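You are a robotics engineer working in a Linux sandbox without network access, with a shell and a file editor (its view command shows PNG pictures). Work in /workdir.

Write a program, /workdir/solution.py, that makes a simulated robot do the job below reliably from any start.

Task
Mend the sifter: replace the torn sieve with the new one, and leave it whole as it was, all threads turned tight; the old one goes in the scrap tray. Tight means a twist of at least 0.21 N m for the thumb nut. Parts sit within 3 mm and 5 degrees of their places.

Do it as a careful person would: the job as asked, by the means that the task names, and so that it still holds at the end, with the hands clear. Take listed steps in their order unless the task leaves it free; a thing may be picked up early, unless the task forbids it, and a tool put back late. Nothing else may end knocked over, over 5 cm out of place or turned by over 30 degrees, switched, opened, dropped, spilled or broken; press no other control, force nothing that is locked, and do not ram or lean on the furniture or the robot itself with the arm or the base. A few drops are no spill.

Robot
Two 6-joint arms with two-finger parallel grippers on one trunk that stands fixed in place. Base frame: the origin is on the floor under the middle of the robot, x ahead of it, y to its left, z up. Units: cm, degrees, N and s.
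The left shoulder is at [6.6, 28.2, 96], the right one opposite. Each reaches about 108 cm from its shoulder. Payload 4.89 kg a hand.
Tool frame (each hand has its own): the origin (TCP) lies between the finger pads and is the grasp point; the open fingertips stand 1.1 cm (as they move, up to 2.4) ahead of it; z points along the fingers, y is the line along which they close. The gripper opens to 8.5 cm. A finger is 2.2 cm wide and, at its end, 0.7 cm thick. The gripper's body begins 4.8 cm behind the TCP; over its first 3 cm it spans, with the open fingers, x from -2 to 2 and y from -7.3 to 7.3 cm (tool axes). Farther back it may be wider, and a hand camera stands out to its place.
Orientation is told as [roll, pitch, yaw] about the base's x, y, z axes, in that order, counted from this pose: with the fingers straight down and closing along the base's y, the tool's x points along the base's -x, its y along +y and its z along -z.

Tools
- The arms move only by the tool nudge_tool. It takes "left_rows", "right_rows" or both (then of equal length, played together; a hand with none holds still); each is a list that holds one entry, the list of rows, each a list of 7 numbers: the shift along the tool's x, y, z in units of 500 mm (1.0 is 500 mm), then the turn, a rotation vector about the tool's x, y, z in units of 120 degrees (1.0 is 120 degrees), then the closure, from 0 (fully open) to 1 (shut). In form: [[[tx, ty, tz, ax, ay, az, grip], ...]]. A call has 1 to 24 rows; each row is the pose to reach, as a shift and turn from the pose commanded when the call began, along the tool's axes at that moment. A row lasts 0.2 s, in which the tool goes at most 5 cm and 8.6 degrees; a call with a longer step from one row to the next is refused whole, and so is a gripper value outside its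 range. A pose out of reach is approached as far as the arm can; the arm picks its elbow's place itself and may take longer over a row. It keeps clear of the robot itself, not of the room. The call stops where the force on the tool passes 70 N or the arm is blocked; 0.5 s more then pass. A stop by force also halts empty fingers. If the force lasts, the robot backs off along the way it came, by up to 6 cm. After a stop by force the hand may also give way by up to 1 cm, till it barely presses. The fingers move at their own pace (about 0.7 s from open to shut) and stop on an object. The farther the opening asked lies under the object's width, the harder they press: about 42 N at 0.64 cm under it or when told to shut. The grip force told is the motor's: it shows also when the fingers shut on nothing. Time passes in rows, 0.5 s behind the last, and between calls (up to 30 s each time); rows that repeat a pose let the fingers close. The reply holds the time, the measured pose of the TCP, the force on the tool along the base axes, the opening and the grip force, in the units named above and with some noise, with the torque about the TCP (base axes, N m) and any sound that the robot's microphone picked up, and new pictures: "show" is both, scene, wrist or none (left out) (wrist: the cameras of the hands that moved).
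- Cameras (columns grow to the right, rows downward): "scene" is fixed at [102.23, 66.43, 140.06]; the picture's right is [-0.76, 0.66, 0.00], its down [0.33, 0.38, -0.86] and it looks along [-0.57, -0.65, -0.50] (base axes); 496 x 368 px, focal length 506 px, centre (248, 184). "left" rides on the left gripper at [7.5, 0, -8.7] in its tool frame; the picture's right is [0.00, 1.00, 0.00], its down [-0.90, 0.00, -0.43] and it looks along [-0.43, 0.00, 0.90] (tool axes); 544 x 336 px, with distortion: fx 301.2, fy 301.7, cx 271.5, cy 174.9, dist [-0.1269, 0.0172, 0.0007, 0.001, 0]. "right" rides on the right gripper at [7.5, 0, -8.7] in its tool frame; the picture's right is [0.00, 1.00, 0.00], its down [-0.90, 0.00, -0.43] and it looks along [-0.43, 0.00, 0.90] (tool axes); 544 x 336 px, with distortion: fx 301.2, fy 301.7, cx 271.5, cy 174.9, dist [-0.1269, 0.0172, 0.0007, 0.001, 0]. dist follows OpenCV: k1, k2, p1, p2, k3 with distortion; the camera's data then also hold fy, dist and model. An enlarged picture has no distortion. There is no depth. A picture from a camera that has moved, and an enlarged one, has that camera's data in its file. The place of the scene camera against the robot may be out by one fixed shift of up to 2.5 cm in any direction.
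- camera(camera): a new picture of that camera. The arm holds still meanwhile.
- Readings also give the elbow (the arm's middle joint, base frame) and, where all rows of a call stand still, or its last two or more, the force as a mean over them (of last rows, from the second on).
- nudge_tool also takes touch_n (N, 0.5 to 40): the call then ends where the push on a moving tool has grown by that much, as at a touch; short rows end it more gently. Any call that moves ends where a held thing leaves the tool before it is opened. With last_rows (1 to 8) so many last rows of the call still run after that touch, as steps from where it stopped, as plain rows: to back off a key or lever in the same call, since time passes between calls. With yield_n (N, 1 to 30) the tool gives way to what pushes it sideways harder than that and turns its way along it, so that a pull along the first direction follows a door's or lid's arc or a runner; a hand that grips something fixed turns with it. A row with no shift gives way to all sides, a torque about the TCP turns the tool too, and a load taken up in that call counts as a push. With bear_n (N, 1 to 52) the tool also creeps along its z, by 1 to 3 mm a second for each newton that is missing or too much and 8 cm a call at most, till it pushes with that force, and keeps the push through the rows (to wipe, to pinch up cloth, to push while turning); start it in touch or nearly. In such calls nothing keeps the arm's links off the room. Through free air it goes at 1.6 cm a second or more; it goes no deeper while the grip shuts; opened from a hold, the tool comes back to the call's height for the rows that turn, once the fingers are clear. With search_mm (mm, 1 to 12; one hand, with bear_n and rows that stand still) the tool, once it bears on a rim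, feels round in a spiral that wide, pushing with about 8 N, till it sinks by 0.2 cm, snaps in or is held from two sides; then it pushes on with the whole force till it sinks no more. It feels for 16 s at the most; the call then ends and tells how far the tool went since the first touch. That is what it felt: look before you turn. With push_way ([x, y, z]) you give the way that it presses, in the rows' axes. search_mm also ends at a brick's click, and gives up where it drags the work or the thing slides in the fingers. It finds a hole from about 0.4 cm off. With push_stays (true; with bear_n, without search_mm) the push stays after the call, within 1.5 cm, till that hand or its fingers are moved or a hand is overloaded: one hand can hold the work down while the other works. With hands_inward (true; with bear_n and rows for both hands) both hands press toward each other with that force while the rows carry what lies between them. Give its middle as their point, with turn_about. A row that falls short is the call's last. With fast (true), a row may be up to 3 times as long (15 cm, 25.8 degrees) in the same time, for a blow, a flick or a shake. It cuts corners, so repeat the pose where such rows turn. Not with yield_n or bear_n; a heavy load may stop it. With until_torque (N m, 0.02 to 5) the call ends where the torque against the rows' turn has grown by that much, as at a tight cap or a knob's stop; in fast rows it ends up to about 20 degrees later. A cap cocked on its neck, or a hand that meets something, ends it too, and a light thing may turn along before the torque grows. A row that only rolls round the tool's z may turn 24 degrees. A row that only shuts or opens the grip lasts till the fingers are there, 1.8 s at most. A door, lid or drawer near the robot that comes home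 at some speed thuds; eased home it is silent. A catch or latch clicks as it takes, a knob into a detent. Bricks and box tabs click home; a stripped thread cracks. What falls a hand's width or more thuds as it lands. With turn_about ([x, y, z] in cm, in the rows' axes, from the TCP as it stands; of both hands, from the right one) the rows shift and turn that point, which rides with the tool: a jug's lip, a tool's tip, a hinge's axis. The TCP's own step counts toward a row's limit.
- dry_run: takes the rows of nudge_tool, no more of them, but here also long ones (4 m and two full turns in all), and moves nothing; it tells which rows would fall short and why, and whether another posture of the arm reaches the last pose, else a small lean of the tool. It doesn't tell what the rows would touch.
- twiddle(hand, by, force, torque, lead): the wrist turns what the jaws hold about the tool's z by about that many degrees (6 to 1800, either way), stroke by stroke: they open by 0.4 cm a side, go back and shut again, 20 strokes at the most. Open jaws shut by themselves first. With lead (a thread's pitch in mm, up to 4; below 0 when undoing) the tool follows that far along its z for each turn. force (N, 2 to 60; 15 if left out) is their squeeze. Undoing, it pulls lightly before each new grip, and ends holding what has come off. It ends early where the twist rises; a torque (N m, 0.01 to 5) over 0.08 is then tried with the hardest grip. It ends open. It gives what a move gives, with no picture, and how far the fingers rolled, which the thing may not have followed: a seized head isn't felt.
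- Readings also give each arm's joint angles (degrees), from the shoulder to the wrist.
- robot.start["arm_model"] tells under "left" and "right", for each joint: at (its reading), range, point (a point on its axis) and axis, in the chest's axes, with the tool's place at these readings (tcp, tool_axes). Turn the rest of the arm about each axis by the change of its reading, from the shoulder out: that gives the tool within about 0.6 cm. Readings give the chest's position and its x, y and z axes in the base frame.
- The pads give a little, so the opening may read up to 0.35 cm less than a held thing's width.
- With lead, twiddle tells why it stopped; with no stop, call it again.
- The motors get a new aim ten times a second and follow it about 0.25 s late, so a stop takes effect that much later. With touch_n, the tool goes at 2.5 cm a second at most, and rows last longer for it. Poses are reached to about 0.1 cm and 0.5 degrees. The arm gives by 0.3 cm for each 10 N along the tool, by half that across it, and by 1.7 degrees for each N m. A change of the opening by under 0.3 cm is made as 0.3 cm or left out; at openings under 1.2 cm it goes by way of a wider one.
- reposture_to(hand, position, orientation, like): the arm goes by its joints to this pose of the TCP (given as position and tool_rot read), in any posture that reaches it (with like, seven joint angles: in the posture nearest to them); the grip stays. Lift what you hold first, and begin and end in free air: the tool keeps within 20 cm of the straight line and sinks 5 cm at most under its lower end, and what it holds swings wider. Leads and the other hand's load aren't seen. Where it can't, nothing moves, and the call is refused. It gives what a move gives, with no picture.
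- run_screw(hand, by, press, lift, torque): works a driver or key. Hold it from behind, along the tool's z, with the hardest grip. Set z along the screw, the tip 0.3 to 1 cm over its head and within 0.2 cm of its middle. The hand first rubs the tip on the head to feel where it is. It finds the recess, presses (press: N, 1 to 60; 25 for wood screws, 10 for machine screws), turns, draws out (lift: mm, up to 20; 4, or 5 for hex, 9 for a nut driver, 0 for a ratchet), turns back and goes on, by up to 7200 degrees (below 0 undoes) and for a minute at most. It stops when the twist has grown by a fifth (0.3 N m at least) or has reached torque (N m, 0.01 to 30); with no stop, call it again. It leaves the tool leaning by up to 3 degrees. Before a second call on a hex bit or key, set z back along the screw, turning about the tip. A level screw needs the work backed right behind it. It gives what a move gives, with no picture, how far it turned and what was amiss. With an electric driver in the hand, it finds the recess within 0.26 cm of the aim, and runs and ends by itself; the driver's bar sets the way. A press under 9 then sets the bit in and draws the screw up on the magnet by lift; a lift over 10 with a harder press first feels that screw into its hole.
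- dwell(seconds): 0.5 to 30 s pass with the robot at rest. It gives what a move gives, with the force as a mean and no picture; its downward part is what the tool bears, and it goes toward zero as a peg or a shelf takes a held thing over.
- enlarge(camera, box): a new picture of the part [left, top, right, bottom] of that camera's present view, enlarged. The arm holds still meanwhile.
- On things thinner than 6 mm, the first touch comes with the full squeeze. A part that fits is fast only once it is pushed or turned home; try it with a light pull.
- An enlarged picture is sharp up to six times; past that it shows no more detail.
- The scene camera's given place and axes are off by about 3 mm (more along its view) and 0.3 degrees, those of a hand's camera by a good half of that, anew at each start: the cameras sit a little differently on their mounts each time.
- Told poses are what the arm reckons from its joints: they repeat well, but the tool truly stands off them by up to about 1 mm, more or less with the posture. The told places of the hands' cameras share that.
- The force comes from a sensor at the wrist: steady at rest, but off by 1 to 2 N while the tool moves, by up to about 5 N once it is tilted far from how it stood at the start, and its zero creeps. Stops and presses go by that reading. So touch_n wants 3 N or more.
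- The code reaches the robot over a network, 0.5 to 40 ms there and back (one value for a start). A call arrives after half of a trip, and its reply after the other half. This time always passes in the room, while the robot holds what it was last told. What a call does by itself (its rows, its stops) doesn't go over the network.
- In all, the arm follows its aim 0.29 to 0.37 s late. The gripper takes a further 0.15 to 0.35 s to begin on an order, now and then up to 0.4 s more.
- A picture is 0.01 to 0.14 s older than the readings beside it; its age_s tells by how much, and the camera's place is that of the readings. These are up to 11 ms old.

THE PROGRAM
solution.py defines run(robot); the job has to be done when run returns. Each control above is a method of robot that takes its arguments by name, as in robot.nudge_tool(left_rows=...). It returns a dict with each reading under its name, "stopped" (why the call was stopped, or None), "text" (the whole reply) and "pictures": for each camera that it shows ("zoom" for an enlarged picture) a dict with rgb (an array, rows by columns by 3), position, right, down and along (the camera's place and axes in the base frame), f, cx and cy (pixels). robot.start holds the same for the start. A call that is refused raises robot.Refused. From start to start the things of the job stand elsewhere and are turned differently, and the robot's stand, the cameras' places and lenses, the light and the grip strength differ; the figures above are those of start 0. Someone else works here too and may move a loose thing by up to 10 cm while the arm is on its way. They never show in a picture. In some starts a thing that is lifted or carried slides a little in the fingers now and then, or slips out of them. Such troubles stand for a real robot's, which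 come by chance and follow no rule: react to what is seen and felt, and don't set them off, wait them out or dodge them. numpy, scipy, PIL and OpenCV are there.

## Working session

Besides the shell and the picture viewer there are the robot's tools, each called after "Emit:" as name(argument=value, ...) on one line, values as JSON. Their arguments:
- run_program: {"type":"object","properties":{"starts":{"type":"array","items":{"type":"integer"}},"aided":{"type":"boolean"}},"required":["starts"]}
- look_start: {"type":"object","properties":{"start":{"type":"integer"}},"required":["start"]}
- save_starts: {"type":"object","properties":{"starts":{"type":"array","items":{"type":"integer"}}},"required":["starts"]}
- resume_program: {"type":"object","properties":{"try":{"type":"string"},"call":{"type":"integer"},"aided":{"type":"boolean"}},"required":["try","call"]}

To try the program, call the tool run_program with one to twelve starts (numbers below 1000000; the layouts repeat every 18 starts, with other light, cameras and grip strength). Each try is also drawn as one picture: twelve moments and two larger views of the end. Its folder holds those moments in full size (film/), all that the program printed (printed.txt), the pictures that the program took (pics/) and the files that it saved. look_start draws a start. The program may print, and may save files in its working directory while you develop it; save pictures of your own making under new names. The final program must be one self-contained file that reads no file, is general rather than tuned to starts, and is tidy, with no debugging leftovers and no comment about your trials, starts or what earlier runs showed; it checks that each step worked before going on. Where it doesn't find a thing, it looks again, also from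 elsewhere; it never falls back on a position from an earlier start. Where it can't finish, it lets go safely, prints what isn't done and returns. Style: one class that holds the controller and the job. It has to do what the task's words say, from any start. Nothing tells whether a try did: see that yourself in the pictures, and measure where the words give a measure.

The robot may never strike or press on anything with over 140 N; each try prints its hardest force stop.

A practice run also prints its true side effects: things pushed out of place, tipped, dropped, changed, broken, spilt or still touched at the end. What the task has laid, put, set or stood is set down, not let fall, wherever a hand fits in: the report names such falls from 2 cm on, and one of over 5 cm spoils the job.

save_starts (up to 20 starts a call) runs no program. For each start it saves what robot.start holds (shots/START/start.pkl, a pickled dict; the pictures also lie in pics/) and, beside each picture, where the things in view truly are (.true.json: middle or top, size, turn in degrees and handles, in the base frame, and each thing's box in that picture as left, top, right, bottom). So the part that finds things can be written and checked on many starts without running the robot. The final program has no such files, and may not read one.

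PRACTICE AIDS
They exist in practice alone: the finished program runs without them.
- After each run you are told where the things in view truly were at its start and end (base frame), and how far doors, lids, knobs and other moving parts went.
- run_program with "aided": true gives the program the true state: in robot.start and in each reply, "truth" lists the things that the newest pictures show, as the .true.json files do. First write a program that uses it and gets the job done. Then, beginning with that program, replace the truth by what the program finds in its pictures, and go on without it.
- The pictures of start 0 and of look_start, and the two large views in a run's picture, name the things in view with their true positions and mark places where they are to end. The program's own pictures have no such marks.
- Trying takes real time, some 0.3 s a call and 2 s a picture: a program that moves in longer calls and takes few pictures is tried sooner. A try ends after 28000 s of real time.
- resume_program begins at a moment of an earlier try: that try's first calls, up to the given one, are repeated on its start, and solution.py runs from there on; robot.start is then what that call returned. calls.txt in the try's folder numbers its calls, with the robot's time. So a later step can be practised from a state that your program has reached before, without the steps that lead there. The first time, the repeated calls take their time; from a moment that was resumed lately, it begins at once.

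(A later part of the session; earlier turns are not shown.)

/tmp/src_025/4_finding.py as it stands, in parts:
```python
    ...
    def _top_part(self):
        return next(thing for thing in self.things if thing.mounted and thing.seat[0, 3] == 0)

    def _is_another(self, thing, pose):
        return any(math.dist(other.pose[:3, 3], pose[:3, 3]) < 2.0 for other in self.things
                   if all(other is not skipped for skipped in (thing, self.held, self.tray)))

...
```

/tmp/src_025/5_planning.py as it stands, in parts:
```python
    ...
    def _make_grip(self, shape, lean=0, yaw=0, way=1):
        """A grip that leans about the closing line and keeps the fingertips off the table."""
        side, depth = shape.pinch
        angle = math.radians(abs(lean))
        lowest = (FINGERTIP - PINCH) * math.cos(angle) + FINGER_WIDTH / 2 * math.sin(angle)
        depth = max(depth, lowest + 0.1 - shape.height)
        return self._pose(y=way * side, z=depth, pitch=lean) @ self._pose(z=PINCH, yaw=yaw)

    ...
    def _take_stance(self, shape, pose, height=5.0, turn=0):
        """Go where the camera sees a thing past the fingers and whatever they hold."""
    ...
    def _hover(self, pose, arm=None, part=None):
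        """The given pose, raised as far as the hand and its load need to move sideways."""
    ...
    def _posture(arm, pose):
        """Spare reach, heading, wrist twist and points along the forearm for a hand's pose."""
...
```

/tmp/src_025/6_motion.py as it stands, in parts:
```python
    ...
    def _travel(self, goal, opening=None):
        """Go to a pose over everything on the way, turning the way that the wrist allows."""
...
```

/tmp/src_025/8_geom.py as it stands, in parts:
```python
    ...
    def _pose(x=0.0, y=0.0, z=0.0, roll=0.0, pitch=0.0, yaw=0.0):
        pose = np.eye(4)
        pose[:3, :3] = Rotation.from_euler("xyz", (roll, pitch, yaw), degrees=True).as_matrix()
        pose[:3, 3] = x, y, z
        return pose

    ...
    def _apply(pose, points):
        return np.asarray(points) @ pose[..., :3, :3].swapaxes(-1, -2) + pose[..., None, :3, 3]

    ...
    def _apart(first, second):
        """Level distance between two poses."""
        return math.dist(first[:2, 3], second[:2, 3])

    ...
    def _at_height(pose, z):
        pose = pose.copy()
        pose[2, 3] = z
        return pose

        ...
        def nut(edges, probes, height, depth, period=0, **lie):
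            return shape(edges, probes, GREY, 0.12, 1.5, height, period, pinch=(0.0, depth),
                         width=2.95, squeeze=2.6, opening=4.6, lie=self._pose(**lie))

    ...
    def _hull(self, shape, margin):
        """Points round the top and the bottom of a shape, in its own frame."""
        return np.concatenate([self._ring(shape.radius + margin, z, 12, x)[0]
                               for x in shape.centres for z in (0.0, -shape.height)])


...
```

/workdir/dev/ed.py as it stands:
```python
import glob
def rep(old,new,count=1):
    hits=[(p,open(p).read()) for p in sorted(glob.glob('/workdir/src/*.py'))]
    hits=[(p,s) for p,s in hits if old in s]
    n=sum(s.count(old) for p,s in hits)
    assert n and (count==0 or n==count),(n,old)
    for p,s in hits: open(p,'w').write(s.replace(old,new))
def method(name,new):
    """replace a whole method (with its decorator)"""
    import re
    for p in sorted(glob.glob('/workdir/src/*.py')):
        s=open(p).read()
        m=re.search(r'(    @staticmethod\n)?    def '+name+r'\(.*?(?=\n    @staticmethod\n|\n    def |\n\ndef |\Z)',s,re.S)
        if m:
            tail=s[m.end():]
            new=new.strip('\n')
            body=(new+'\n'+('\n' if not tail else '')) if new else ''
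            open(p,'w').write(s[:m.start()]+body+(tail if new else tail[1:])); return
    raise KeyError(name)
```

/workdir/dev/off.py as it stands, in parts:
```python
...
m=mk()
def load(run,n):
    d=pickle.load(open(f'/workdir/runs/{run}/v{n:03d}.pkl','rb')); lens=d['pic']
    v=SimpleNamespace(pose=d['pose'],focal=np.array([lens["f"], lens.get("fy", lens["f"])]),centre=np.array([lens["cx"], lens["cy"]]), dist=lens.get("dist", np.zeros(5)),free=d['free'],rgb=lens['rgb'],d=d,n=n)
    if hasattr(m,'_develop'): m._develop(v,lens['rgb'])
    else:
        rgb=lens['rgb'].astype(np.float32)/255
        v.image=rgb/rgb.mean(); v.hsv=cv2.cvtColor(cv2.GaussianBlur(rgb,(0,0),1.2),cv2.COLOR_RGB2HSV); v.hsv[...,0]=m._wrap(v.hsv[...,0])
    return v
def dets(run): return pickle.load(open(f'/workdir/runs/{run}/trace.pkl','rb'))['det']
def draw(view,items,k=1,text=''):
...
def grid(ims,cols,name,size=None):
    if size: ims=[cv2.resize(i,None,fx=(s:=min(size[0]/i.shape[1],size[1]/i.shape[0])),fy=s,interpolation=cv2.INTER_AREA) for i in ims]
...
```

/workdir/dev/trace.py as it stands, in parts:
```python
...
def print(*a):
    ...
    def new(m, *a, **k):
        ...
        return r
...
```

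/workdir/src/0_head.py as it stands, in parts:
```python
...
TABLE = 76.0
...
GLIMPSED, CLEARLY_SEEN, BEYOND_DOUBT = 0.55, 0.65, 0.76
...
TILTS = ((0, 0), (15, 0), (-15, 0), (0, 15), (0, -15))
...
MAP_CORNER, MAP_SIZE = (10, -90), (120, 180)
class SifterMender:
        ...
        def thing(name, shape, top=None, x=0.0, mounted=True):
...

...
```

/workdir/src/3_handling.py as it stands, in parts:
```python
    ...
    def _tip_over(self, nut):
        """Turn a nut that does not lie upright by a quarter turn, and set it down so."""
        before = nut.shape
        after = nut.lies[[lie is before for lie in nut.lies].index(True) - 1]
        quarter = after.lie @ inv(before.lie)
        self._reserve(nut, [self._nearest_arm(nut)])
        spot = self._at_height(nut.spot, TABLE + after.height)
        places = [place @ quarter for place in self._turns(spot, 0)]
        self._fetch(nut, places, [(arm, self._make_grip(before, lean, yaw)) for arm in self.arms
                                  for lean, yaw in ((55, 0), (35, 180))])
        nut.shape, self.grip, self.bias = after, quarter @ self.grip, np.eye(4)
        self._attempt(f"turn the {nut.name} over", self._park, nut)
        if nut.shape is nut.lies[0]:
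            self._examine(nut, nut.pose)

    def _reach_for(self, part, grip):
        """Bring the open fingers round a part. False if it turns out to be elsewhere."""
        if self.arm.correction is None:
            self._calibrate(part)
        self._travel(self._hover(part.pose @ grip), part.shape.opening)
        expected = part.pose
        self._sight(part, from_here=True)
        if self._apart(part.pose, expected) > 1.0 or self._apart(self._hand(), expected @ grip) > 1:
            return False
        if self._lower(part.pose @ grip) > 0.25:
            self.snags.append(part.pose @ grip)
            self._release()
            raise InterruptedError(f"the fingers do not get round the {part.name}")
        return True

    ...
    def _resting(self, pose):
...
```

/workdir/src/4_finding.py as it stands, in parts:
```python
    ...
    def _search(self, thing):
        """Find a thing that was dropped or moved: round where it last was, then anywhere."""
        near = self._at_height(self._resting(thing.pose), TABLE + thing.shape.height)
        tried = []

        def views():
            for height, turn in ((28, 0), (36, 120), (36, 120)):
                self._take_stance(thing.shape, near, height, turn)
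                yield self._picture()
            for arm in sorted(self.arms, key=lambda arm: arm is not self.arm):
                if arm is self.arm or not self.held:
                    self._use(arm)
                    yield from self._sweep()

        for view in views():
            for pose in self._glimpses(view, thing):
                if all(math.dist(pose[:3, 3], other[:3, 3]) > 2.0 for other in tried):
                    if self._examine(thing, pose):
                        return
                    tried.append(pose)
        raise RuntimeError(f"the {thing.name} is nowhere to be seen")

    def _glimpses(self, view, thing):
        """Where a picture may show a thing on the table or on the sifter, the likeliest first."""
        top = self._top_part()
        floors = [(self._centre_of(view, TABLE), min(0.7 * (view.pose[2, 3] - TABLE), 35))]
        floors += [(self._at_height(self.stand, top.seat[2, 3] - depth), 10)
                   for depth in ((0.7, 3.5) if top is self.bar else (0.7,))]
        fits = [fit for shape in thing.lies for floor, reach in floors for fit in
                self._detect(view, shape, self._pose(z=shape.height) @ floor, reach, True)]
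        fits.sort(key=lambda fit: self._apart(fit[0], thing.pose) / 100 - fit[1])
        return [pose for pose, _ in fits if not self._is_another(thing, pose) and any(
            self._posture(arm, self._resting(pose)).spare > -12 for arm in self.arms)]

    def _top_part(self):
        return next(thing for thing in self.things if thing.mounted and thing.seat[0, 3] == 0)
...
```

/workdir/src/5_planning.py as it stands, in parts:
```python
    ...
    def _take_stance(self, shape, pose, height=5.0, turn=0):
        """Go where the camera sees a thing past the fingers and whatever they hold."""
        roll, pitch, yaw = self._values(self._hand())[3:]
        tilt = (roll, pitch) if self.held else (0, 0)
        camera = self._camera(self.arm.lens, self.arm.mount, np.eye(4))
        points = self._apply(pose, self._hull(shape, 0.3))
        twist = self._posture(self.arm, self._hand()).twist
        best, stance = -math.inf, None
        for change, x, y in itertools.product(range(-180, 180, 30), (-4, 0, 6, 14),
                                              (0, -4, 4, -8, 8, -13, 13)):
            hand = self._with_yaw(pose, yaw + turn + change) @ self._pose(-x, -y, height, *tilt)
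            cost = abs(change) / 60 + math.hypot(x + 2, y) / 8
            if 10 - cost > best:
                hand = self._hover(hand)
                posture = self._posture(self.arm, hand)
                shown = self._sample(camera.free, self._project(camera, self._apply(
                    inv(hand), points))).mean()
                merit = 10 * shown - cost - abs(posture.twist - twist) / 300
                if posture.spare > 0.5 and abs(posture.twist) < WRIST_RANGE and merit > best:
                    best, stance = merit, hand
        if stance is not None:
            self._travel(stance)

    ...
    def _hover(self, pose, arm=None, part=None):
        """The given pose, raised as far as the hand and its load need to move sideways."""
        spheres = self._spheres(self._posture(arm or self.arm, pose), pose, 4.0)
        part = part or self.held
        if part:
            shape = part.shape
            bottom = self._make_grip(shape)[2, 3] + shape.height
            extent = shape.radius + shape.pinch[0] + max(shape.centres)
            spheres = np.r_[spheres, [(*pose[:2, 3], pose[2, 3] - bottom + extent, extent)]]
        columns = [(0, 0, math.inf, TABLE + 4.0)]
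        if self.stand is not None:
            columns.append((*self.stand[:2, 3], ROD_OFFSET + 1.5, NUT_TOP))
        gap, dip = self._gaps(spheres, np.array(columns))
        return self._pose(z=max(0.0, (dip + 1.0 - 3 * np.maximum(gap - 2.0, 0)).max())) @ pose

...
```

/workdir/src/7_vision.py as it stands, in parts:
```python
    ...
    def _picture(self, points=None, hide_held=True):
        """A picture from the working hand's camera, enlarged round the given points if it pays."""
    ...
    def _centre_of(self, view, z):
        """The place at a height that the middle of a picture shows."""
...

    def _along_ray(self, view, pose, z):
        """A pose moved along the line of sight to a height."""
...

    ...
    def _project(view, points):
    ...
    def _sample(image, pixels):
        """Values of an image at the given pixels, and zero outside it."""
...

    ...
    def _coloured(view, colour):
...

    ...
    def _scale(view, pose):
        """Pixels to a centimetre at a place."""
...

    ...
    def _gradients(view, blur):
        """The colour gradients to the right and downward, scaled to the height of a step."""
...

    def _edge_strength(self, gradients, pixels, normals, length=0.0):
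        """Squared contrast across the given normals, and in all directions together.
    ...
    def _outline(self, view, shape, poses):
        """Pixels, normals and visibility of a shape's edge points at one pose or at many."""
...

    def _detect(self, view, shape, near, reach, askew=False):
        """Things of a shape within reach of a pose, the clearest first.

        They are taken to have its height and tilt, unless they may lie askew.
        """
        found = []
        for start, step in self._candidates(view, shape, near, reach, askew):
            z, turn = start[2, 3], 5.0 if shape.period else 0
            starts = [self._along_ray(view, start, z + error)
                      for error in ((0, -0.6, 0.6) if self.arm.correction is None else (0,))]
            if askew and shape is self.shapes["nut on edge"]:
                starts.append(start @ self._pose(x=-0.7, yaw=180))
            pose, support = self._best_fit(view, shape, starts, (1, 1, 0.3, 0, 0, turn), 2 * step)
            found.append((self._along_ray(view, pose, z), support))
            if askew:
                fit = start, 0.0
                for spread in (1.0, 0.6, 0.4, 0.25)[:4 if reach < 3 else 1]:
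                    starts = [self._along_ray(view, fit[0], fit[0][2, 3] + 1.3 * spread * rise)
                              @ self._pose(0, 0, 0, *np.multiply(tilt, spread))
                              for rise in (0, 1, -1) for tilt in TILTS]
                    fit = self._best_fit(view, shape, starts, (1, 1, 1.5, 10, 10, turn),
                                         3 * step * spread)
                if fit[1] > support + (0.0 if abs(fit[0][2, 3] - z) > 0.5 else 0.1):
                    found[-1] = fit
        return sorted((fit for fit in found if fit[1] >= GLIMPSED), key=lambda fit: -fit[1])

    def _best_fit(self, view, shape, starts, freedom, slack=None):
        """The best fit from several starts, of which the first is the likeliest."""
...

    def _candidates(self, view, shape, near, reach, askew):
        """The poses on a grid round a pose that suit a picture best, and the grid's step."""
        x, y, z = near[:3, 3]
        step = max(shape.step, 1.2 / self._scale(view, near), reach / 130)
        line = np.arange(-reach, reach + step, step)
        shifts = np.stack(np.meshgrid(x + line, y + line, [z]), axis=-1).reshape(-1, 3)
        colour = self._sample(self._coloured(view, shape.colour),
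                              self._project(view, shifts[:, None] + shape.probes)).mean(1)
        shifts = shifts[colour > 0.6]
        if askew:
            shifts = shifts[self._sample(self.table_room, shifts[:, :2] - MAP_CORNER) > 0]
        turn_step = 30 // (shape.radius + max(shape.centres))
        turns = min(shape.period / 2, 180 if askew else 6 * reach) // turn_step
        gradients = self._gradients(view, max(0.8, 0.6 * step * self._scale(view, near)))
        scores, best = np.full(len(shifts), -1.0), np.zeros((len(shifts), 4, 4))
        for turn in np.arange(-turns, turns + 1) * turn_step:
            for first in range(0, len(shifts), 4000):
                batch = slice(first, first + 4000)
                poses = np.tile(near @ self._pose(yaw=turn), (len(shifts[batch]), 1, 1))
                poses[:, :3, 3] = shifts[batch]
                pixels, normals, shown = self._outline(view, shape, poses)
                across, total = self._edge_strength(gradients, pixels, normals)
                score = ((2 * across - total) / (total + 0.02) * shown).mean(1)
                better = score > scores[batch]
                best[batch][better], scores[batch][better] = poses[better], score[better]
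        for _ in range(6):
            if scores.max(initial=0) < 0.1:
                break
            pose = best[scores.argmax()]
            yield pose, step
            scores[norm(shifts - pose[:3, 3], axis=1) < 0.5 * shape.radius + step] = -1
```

```bash
cd /workdir && python - <<'E'
import sys; sys.path.insert(0,'dev')
from ed import *
method('_detect','''
    def _detect(self, view, shape, near, reach, askew=False):
        """Things of a shape within reach of a pose, the clearest first.

        They are taken to have its height and tilt, unless they may lie askew.
        """
        found, turn = [], 5.0 if shape.period else 0
        for start, step in self._candidates(view, shape, near, reach, askew):
            z = start[2, 3]
            starts = [self._along_ray(view, start, z + error)
                      for error in ((0, -0.6, 0.6) if self.arm.correction is None else (0,))]
            if askew and shape is self.shapes["nut on edge"]:
                starts.append(start @ self._pose(x=-0.7, yaw=180))
            pose, support = self._best_fit(view, shape, starts, (1, 1, 0.3, 0, 0, turn), 2 * step)
            found.append((self._along_ray(view, pose, z), support))
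            if askew:
                fit = start, 0.0
                for spread in (1.0, 0.6, 0.4, 0.25)[:4 if reach < 3 else 2]:
                    starts = [self._along_ray(view, fit[0], fit[0][2, 3] + 1.3 * spread * rise)
                              @ self._pose(0, 0, 0, *np.multiply(tilt, spread))
                              for rise in (0, 1, -1) for tilt in TILTS]
                    fit = self._best_fit(view, shape, starts, (1, 1, 1.5, 10, 10, turn),
                                         3 * step * spread)
                if fit[1] > support + 0.1 * (start[2, 2] > 0.99 and abs(fit[0][2, 3] - z) < 0.5):
                    found[-1] = fit
        return sorted((fit for fit in found if fit[1] >= GLIMPSED), key=lambda fit: -fit[1])
''')
method('_candidates','''
    def _candidates(self, view, shape, near, reach, askew):
        """The poses on a grid round a pose that suit a picture best, and the grid's step."""
        step = max(shape.step, 1.2 / self._scale(view, near), reach / 130)
        line = np.arange(-reach, reach + step, step)
        shifts = np.stack(np.meshgrid(line, line, [0]), axis=-1).reshape(-1, 3)
        if askew:
            shifts = shifts[self._sample(self.table_room, (near[:3, 3] + shifts)[:, :2]
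                                         - MAP_CORNER) > 0]
        coloured = self._coloured(view, shape.colour)
        gradients = self._gradients(view, max(0.8, 0.6 * step * self._scale(view, near)))
        scores, best = np.full(len(shifts), -1.0), np.zeros((len(shifts), 4, 4))
        for attitude in self._attitudes(shape, reach, askew):
            probes = self._project(view, shifts[:, None] + self._apply(near @ attitude, shape.probes))
            likely = np.flatnonzero(self._sample(coloured, probes).mean(1) > 0.6)
            for first in range(0, len(likely), 4000):
                batch = likely[first:first + 4000]
                poses = np.tile(near @ attitude, (len(batch), 1, 1))
                poses[:, :3, 3] += shifts[batch]
                pixels, normals, shown = self._outline(view, shape, poses)
                across, total = self._edge_strength(gradients, pixels, normals)
                score = ((2 * across - total) / (total + 0.02) * shown).mean(1)
                better = score > scores[batch]
                best[batch[better]], scores[batch[better]] = poses[better], score[better]
        for _ in range(6):
            if scores.max(initial=0) < 0.1:
                break
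            index = scores.argmax()
            yield best[index], step
            scores[norm(shifts - shifts[index], axis=1) < 0.5 * shape.radius + step] = -1

    def _attitudes(self, shape, reach, askew):
        """The turns in which to look for a shape, and for a lost sieve or lid the tilts too."""
        step = 30 // (shape.radius + max(shape.centres))
        turns = min(shape.period / 2, 180 if askew else 6 * reach) // step
        for turn in np.arange(-turns, turns + 1):
            yield self._pose(yaw=turn * step)
        if askew and reach > 3 and shape.radius > 4:
            for tilt, yaw in itertools.product((25, 45, 65, 90), range(0, 360, 20)):
                angle = math.radians(tilt)
                rise = shape.radius * math.sin(angle) - shape.height * (1 - math.cos(angle))
                yield self._pose(z=rise, pitch=tilt, yaw=yaw)
''')
method('_glimpses','''
    def _glimpses(self, view, thing):
        """How a picture may show a thing on the table or on the sifter, the likeliest first."""
        floors = [(self._centre_of(view, TABLE), min(0.7 * (view.pose[2, 3] - TABLE), 35))]
        floors += [(self._at_height(self.stand, self._top_part().seat[2, 3] - depth), 10)
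                   for depth in (0.7, 3.5)]
        fits = [(self._apart(pose, thing.pose) / 100 - support, shape, pose)
                for shape in thing.lies for floor, reach in floors for pose, support in
                self._detect(view, shape, self._pose(z=shape.height) @ floor, reach, True)
                if not self._is_another(thing, pose)]
        return [(shape, pose) for _, shape, pose in sorted(fits, key=lambda fit: fit[0])
                if any(self._posture(arm, self._resting(pose)).spare > -12 for arm in self.arms)]
''')
rep('''            for pose in self._glimpses(view, thing):
                if all(math.dist(pose[:3, 3], other[:3, 3]) > 2.0 for other in tried):
                    if self._examine(thing, pose):
''','''            for shape, pose in self._glimpses(view, thing):
                if all(norm((pose - other)[:3, 2:] * (5, 1)) > 2.0 for other in tried):
                    if self._examine(thing, shape, pose):
''')
method('_examine','''
    def _examine(self, thing, shape, near):
        """Look closely at what may be a lost thing, and if it is, note how it lies."""
        floor = near[2, 3] - shape.height
        floor = TABLE if floor < TABLE + 2.5 else floor
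        guesses = [(lie, self._at_height(self._resting(near), floor + lie.height))
                   for lie in thing.lies] + [(shape, near)] * bool(near[2, 2] < 0.97)
        for turn in (0, 120):
            self._take_stance(shape, near, 9, turn)
            view = self._picture(self._apply(near, self._hull(shape, 2.0)))
            fits = [(support + 0.1 * (lie is self.shapes["upturned nut"]), lie, pose)
                    for lie, guess in guesses
                    for pose, support in self._detect(view, lie, guess, 2.0, True)
                    if support >= BEYOND_DOUBT and not self._is_another(thing, pose)]
            if fits:
                _, thing.shape, thing.pose = max(fits, key=lambda fit: fit[0])
                thing.lost = False
                return True
        return False
''')
rep("self._examine(nut, nut.pose)","self._examine(nut, nut.shape, nut.pose)")
rep('''            cost = abs(change) / 60 + math.hypot(x + 2, y) / 8
''','''            offset = (hand @ self.arm.mount - pose)[:2, 3]
            cost = (abs(change) / 60 + math.hypot(x + 2, y) / 8
                    + norm(pose[:2, 2] - offset / max(norm(offset), 20)) * 8 * norm(pose[:2, 2]))
''')
rep('''        self._travel(self._hover(part.pose @ grip), part.shape.opening)
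''','''        self._travel(self._hover(part.pose @ grip), part.shape.opening + (part.pose[2, 2] < 0.95))
''')
rep('''            bottom = self._make_grip(shape)[2, 3] + shape.height
            extent = shape.radius + shape.pinch[0] + max(shape.centres)
            spheres = np.r_[spheres, [(*pose[:2, 3], pose[2, 3] - bottom + extent, extent)]]
''','''            load = (pose @ inv(self.grip) if part is self.held
                    else self._resting(pose) @ inv(self._make_grip(shape)))
            bottom = self._apply(load, self._hull(shape, 0.0))[:, 2].min()
            extent = shape.radius + shape.pinch[0] + max(shape.centres)
            spheres = np.r_[spheres, [(*pose[:2, 3], bottom + extent, extent)]]
''')
E
cat > dev/regl.py <<'E'
"""regl.py run:n,n : redo the askew wide detections"""
from off import *
m.table_room=np.ones((180,120),np.float32); m.arm=SimpleNamespace(correction=np.eye(4))
f=lambda p,q:'<%.1f %.1f %.1f t%.0f>%.2f'%(*p[:3,3],np.degrees(np.arccos(min(1,p[2,2]))),q)
ims=[]
for a in sys.argv[1:]:
    run,_,sel=a.partition(':'); it={}
    for n,sh,near,reach,r in dets(run):
        if reach<=2.0 or sel and str(n) not in sel.split(','): continue
        v=load(run,n)
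        for nr in ([near] if reach>10 else [near,m._pose(z=-2.8)@near]):
            t=time.time(); new=m._detect(v,m.shapes[sh],nr,reach,True)
            print(n,sh[:6],'%.0f'%reach,' '.join(f(*x) for x in new[:4]),'%.1fs'%(time.time()-t))
            it.setdefault(n,[]).extend((m.shapes[sh],p,q) for p,q in new[:3] if q>.68)
    ims+=[draw(load(run,n),x,1,str(n)) for n,x in it.items()]
grid(ims,3,'pics/a1.png',(600,450))
E
python dev/regl.py 031_start2024:6,7,14 030_start2024:2,9,12
```

```text
6 sieve 29 <85.0 34.7 78.5 t2>0.93 <80.4 -5.3 78.8 t3>0.88 <78.5 -4.0 80.3 t55>0.71 <87.5 30.7 82.3 t44>0.63 27.4s
6 sieve 10 <68.2 19.4 88.9 t64>0.76 <64.7 13.9 88.8 t48>0.76 <70.2 15.9 87.2 t66>0.62 5.2s
6 sieve 10 <69.1 20.3 86.4 t64>0.77 <64.7 13.9 88.8 t48>0.76 <62.3 9.5 83.6 t87>0.62 <67.6 13.7 86.2 t90>0.60 5.9s
7 sieve 34 <84.1 33.9 79.9 t0>0.85 <24.9 17.6 82.3 t45>0.80 <24.9 20.5 82.3 t46>0.79 <24.9 14.2 82.3 t46>0.79 49.0s
7 sieve 10 <64.7 14.8 89.1 t4>0.66 <65.0 13.8 87.3 t25>0.64 3.8s
7 sieve 10 <65.2 14.0 87.5 t22>0.69 <64.1 16.4 85.4 t38>0.61 4.3s
14 sieve 34 <24.9 16.8 82.3 t45>0.79 <24.9 20.7 82.3 t46>0.79 <79.8 -4.6 79.5 t52>0.77 <23.5 -5.6 80.9 t46>0.75 76.1s
14 sieve 10 <64.6 14.7 88.0 t19>0.67 <67.7 14.4 88.9 t64>0.58 <65.0 18.3 89.8 t89>0.57 6.8s
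14 sieve 10 <65.1 14.1 88.5 t49>0.80 <63.6 16.7 85.2 t44>0.67 <69.3 16.4 87.7 t91>0.62 <68.6 12.4 84.9 t86>0.57 6.4s
2 sieve 29 <84.8 34.6 78.7 t2>0.92 <80.3 -5.2 79.0 t3>0.84 <78.3 -3.9 80.6 t54>0.75 <72.7 17.3 82.1 t65>0.68 38.2s
2 sieve 10 <64.5 15.0 88.5 t13>0.87 <70.6 13.7 91.8 t64>0.64 <70.2 16.3 87.7 t65>0.64 <65.0 20.2 90.5 t65>0.63 10.1s
2 sieve 10 <64.5 15.0 88.5 t13>0.91 <70.0 20.0 85.3 t64>0.84 <71.2 16.7 85.6 t65>0.70 <66.9 20.6 87.6 t65>0.66 10.6s
9 sieve 34 <84.4 34.4 78.8 t2>0.93 <30.0 -1.5 80.2 t90>0.84 <25.0 22.2 82.4 t45>0.82 <25.0 16.2 82.3 t45>0.80 56.6s
9 sieve 10 <65.2 14.0 90.3 t21>0.72 <64.3 15.8 87.7 t16>0.64 5.3s
9 sieve 10 <64.9 14.7 88.6 t32>0.70 <65.5 13.4 84.5 t36>0.57 6.2s
12 sieve 34 <80.2 -5.2 78.8 t4>0.92 <84.3 34.2 79.2 t2>0.92 <83.1 33.0 79.9 t54>0.79 <72.8 30.5 82.2 t65>0.71 38.8s
12 sieve 10 <64.4 14.9 88.8 t15>0.79 <70.8 18.4 90.9 t70>0.70 <63.0 9.9 90.1 t88>0.58 <68.7 12.3 89.3 t86>0.56 8.8s
12 sieve 10 <64.5 14.8 89.0 t23>0.70 <63.3 9.7 84.9 t88>0.66 <66.5 9.6 84.9 t89>0.61 <70.3 18.8 88.8 t63>0.61 9.4s
```

```bash
cd /workdir && ls && ls runs | tail -20 && wc -l src/*.py && cat mk.sh && diff -r /tmp/src_025 src
```

```text
dev
lg.sh
mk.sh
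mont.py
pics
runs
shots
solution.py
src
start0
summ.py
020_start1085
020_start1086
020_start1089
021_start1082
022_start1082
023_start1082
024_start1082
025_start1085
025_start2016
025_start2024
025_start2028
025_start2030
025_start2031
025_start2032
026_start2024
027_start2024
028_start2024
029_start2024
030_start2024
031_start2024
  103 src/0_head.py
  136 src/1_job.py
  116 src/2_threads.py
  116 src/3_handling.py
  226 src/4_finding.py
  217 src/5_planning.py
   69 src/6_motion.py
  226 src/7_vision.py
  107 src/8_geom.py
 1316 total
#!/bin/sh
cd /workdir; cat src/*.py > solution.py; [ "$1" = dev ] && cat dev/trace.py $2 >> solution.py; python -c "import ast;ast.parse(open('solution.py').read())"; wc -l solution.py
diff -r /tmp/src_025/0_head.py src/0_head.py
39c39
< SEAT_TORQUE, TIGHT_TORQUE = 0.12, 0.31
---
> SEAT_TORQUE, TIGHT_TORQUE = 0.12, 0.34
diff -r /tmp/src_025/2_threads.py src/2_threads.py
53,56c53,55
<             if self._turn(nut, work, -angle, rate, until_torque=SEAT_TORQUE):
<                 self._regrip(nut, work, min(self._yaw_within(work) + 90, work.high), 0.0)
<                 if self._turn(nut, work, -47, 2, until_torque=TIGHT_TORQUE):
<                     return nut.pose[2, 3] < NUT_TOP + 0.28
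---
>             if (self._turn(nut, work, -angle, rate, until_torque=SEAT_TORQUE)
>                     and all(self._tighten(nut, work) for _ in range(2))):
>                 return nut.pose[2, 3] < NUT_TOP + 0.28
57a57,62
> 
>     def _tighten(self, nut, work):
>         """Twist a nut slowly with a new, hard grip. Tells if it stands the full torque."""
>         self._regrip(nut, work, min(self._yaw_within(work) + 60, work.high), 0.0)
>         preload = np.clip(self._reading("ft_torque")[2], -0.15, 0.05)
>         return self._turn(nut, work, -47, 2, until_torque=float(TIGHT_TORQUE - preload))
diff -r /tmp/src_025/3_handling.py src/3_handling.py
43c43
<             self._examine(nut, nut.pose)
---
>             self._examine(nut, nut.shape, nut.pose)
49c49
<         self._travel(self._hover(part.pose @ grip), part.shape.opening)
---
>         self._travel(self._hover(part.pose @ grip), part.shape.opening + (part.pose[2, 2] < 0.95))
diff -r /tmp/src_025/4_finding.py src/4_finding.py
48,50c48,50
<             for pose in self._glimpses(view, thing):
<                 if all(math.dist(pose[:3, 3], other[:3, 3]) > 2.0 for other in tried):
<                     if self._examine(thing, pose):
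---
>             for shape, pose in self._glimpses(view, thing):
>                 if all(norm((pose - other)[:3, 2:] * (5, 1)) > 2.0 for other in tried):
>                     if self._examine(thing, shape, pose):
56,57c56
<         """Where a picture may show a thing on the table or on the sifter, the likeliest first."""
<         top = self._top_part()
---
>         """How a picture may show a thing on the table or on the sifter, the likeliest first."""
59,65c58,65
<         floors += [(self._at_height(self.stand, top.seat[2, 3] - depth), 10)
<                    for depth in ((0.7, 3.5) if top is self.bar else (0.7,))]
<         fits = [fit for shape in thing.lies for floor, reach in floors for fit in
<                 self._detect(view, shape, self._pose(z=shape.height) @ floor, reach, True)]
<         fits.sort(key=lambda fit: self._apart(fit[0], thing.pose) / 100 - fit[1])
<         return [pose for pose, _ in fits if not self._is_another(thing, pose) and any(
<             self._posture(arm, self._resting(pose)).spare > -12 for arm in self.arms)]
---
>         floors += [(self._at_height(self.stand, self._top_part().seat[2, 3] - depth), 10)
>                    for depth in (0.7, 3.5)]
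>         fits = [(self._apart(pose, thing.pose) / 100 - support, shape, pose)
>                 for shape in thing.lies for floor, reach in floors for pose, support in
>                 self._detect(view, shape, self._pose(z=shape.height) @ floor, reach, True)
>                 if not self._is_another(thing, pose)]
>         return [(shape, pose) for _, shape, pose in sorted(fits, key=lambda fit: fit[0])
>                 if any(self._posture(arm, self._resting(pose)).spare > -12 for arm in self.arms)]
74c74
<     def _examine(self, thing, near):
---
>     def _examine(self, thing, shape, near):
76c76
<         floor = near[2, 3] - thing.shape.height
---
>         floor = near[2, 3] - shape.height
77a78,79
>         guesses = [(lie, self._at_height(self._resting(near), floor + lie.height))
>                    for lie in thing.lies] + [(shape, near)] * bool(near[2, 2] < 0.97)
79,84c81,85
<             self._take_stance(thing.shape, near, 9, turn)
<             view = self._picture(self._apply(near, self._hull(thing.shape, 2.0)))
<             fits = [(support + 0.1 * (shape is self.shapes["upturned nut"]), shape, pose)
<                     for shape in thing.lies for pose, support in self._detect(
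<                         view, shape, self._at_height(self._resting(near), floor + shape.height),
<                         2.0, True)
---
>             self._take_stance(shape, near, 9, turn)
>             view = self._picture(self._apply(near, self._hull(shape, 2.0)))
>             fits = [(support + 0.1 * (lie is self.shapes["upturned nut"]), lie, pose)
>                     for lie, guess in guesses
>                     for pose, support in self._detect(view, lie, guess, 2.0, True)
diff -r /tmp/src_025/5_planning.py src/5_planning.py
110c110,112
<             cost = abs(change) / 60 + math.hypot(x + 2, y) / 8
---
>             offset = (hand @ self.arm.mount - pose)[:2, 3]
>             cost = (abs(change) / 60 + math.hypot(x + 2, y) / 8
>                     + norm(pose[:2, 2] - offset / max(norm(offset), 20)) * 8 * norm(pose[:2, 2]))
158c160,162
<             bottom = self._make_grip(shape)[2, 3] + shape.height
---
>             load = (pose @ inv(self.grip) if part is self.held
>                     else self._resting(pose) @ inv(self._make_grip(shape)))
>             bottom = self._apply(load, self._hull(shape, 0.0))[:, 2].min()
160c164
<             spheres = np.r_[spheres, [(*pose[:2, 3], pose[2, 3] - bottom + extent, extent)]]
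---
>             spheres = np.r_[spheres, [(*pose[:2, 3], bottom + extent, extent)]]
diff -r /tmp/src_025/7_vision.py src/7_vision.py
159c159
<         found = []
---
>         found, turn = [], 5.0 if shape.period else 0
161c161
<             z, turn = start[2, 3], 5.0 if shape.period else 0
---
>             z = start[2, 3]
169,172c169,176
<                 starts = [self._along_ray(view, start, z + error) @ self._pose(0, 0, 0, *tilt)
<                           for error in (0, 1.5) for tilt in TILTS]
<                 fit = self._best_fit(view, shape, starts, (1, 1, 1.5, 10, 10, turn), 3 * step)
<                 if fit[1] > support + (0.0 if abs(fit[0][2, 3] - z) > 0.5 else 0.1):
---
>                 fit = start, 0.0
>                 for spread in (1.0, 0.6, 0.4, 0.25)[:4 if reach < 3 else 2]:
>                     starts = [self._along_ray(view, fit[0], fit[0][2, 3] + 1.3 * spread * rise)
>                               @ self._pose(0, 0, 0, *np.multiply(tilt, spread))
>                               for rise in (0, 1, -1) for tilt in TILTS]
>                     fit = self._best_fit(view, shape, starts, (1, 1, 1.5, 10, 10, turn),
>                                          3 * step * spread)
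>                 if fit[1] > support + 0.1 * (start[2, 2] > 0.99 and abs(fit[0][2, 3] - z) < 0.5):
183d186
<         x, y, z = near[:3, 3]
186,189c189
<         shifts = np.stack(np.meshgrid(x + line, y + line, [z]), axis=-1).reshape(-1, 3)
<         colour = self._sample(self._coloured(view, shape.colour),
<                               self._project(view, shifts[:, None] + shape.probes)).mean(1)
<         shifts = shifts[colour > 0.6]
---
>         shifts = np.stack(np.meshgrid(line, line, [0]), axis=-1).reshape(-1, 3)
191,193c191,193
<             shifts = shifts[self._sample(self.table_room, shifts[:, :2] - MAP_CORNER) > 0]
<         turn_step = 30 // (shape.radius + max(shape.centres))
<         turns = min(shape.period / 2, 180 if askew else 6 * reach) // turn_step
---
>             shifts = shifts[self._sample(self.table_room, (near[:3, 3] + shifts)[:, :2]
>                                          - MAP_CORNER) > 0]
>         coloured = self._coloured(view, shape.colour)
196,200c196,202
<         for turn in np.arange(-turns, turns + 1) * turn_step:
<             for first in range(0, len(shifts), 4000):
<                 batch = slice(first, first + 4000)
<                 poses = np.tile(near @ self._pose(yaw=turn), (len(shifts[batch]), 1, 1))
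<                 poses[:, :3, 3] = shifts[batch]
---
>         for attitude in self._attitudes(shape, reach, askew):
>             probes = self._project(view, shifts[:, None] + self._apply(near @ attitude, shape.probes))
>             likely = np.flatnonzero(self._sample(coloured, probes).mean(1) > 0.6)
>             for first in range(0, len(likely), 4000):
>                 batch = likely[first:first + 4000]
>                 poses = np.tile(near @ attitude, (len(batch), 1, 1))
>                 poses[:, :3, 3] += shifts[batch]
205c207
<                 best[batch][better], scores[batch][better] = poses[better], score[better]
---
>                 best[batch[better]], scores[batch[better]] = poses[better], score[better]
209,211c211,225
<             pose = best[scores.argmax()]
<             yield pose, step
<             scores[norm(shifts - pose[:3, 3], axis=1) < 0.5 * shape.radius + step] = -1
---
>             index = scores.argmax()
>             yield best[index], step
>             scores[norm(shifts - shifts[index], axis=1) < 0.5 * shape.radius + step] = -1
> 
>     def _attitudes(self, shape, reach, askew):
>         """The turns in which to look for a shape, and for a lost sieve or lid the tilts too."""
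>         step = 30 // (shape.radius + max(shape.centres))
>         turns = min(shape.period / 2, 180 if askew else 6 * reach) // step
>         for turn in np.arange(-turns, turns + 1):
>             yield self._pose(yaw=turn * step)
>         if askew and reach > 3 and shape.radius > 4:
>             for tilt, yaw in itertools.product((25, 45, 65, 90), range(0, 360, 20)):
>                 angle = math.radians(tilt)
>                 rise = shape.radius * math.sin(angle) - shape.height * (1 - math.cos(angle))
>                 yield self._pose(z=rise, pitch=tilt, yaw=yaw)
```

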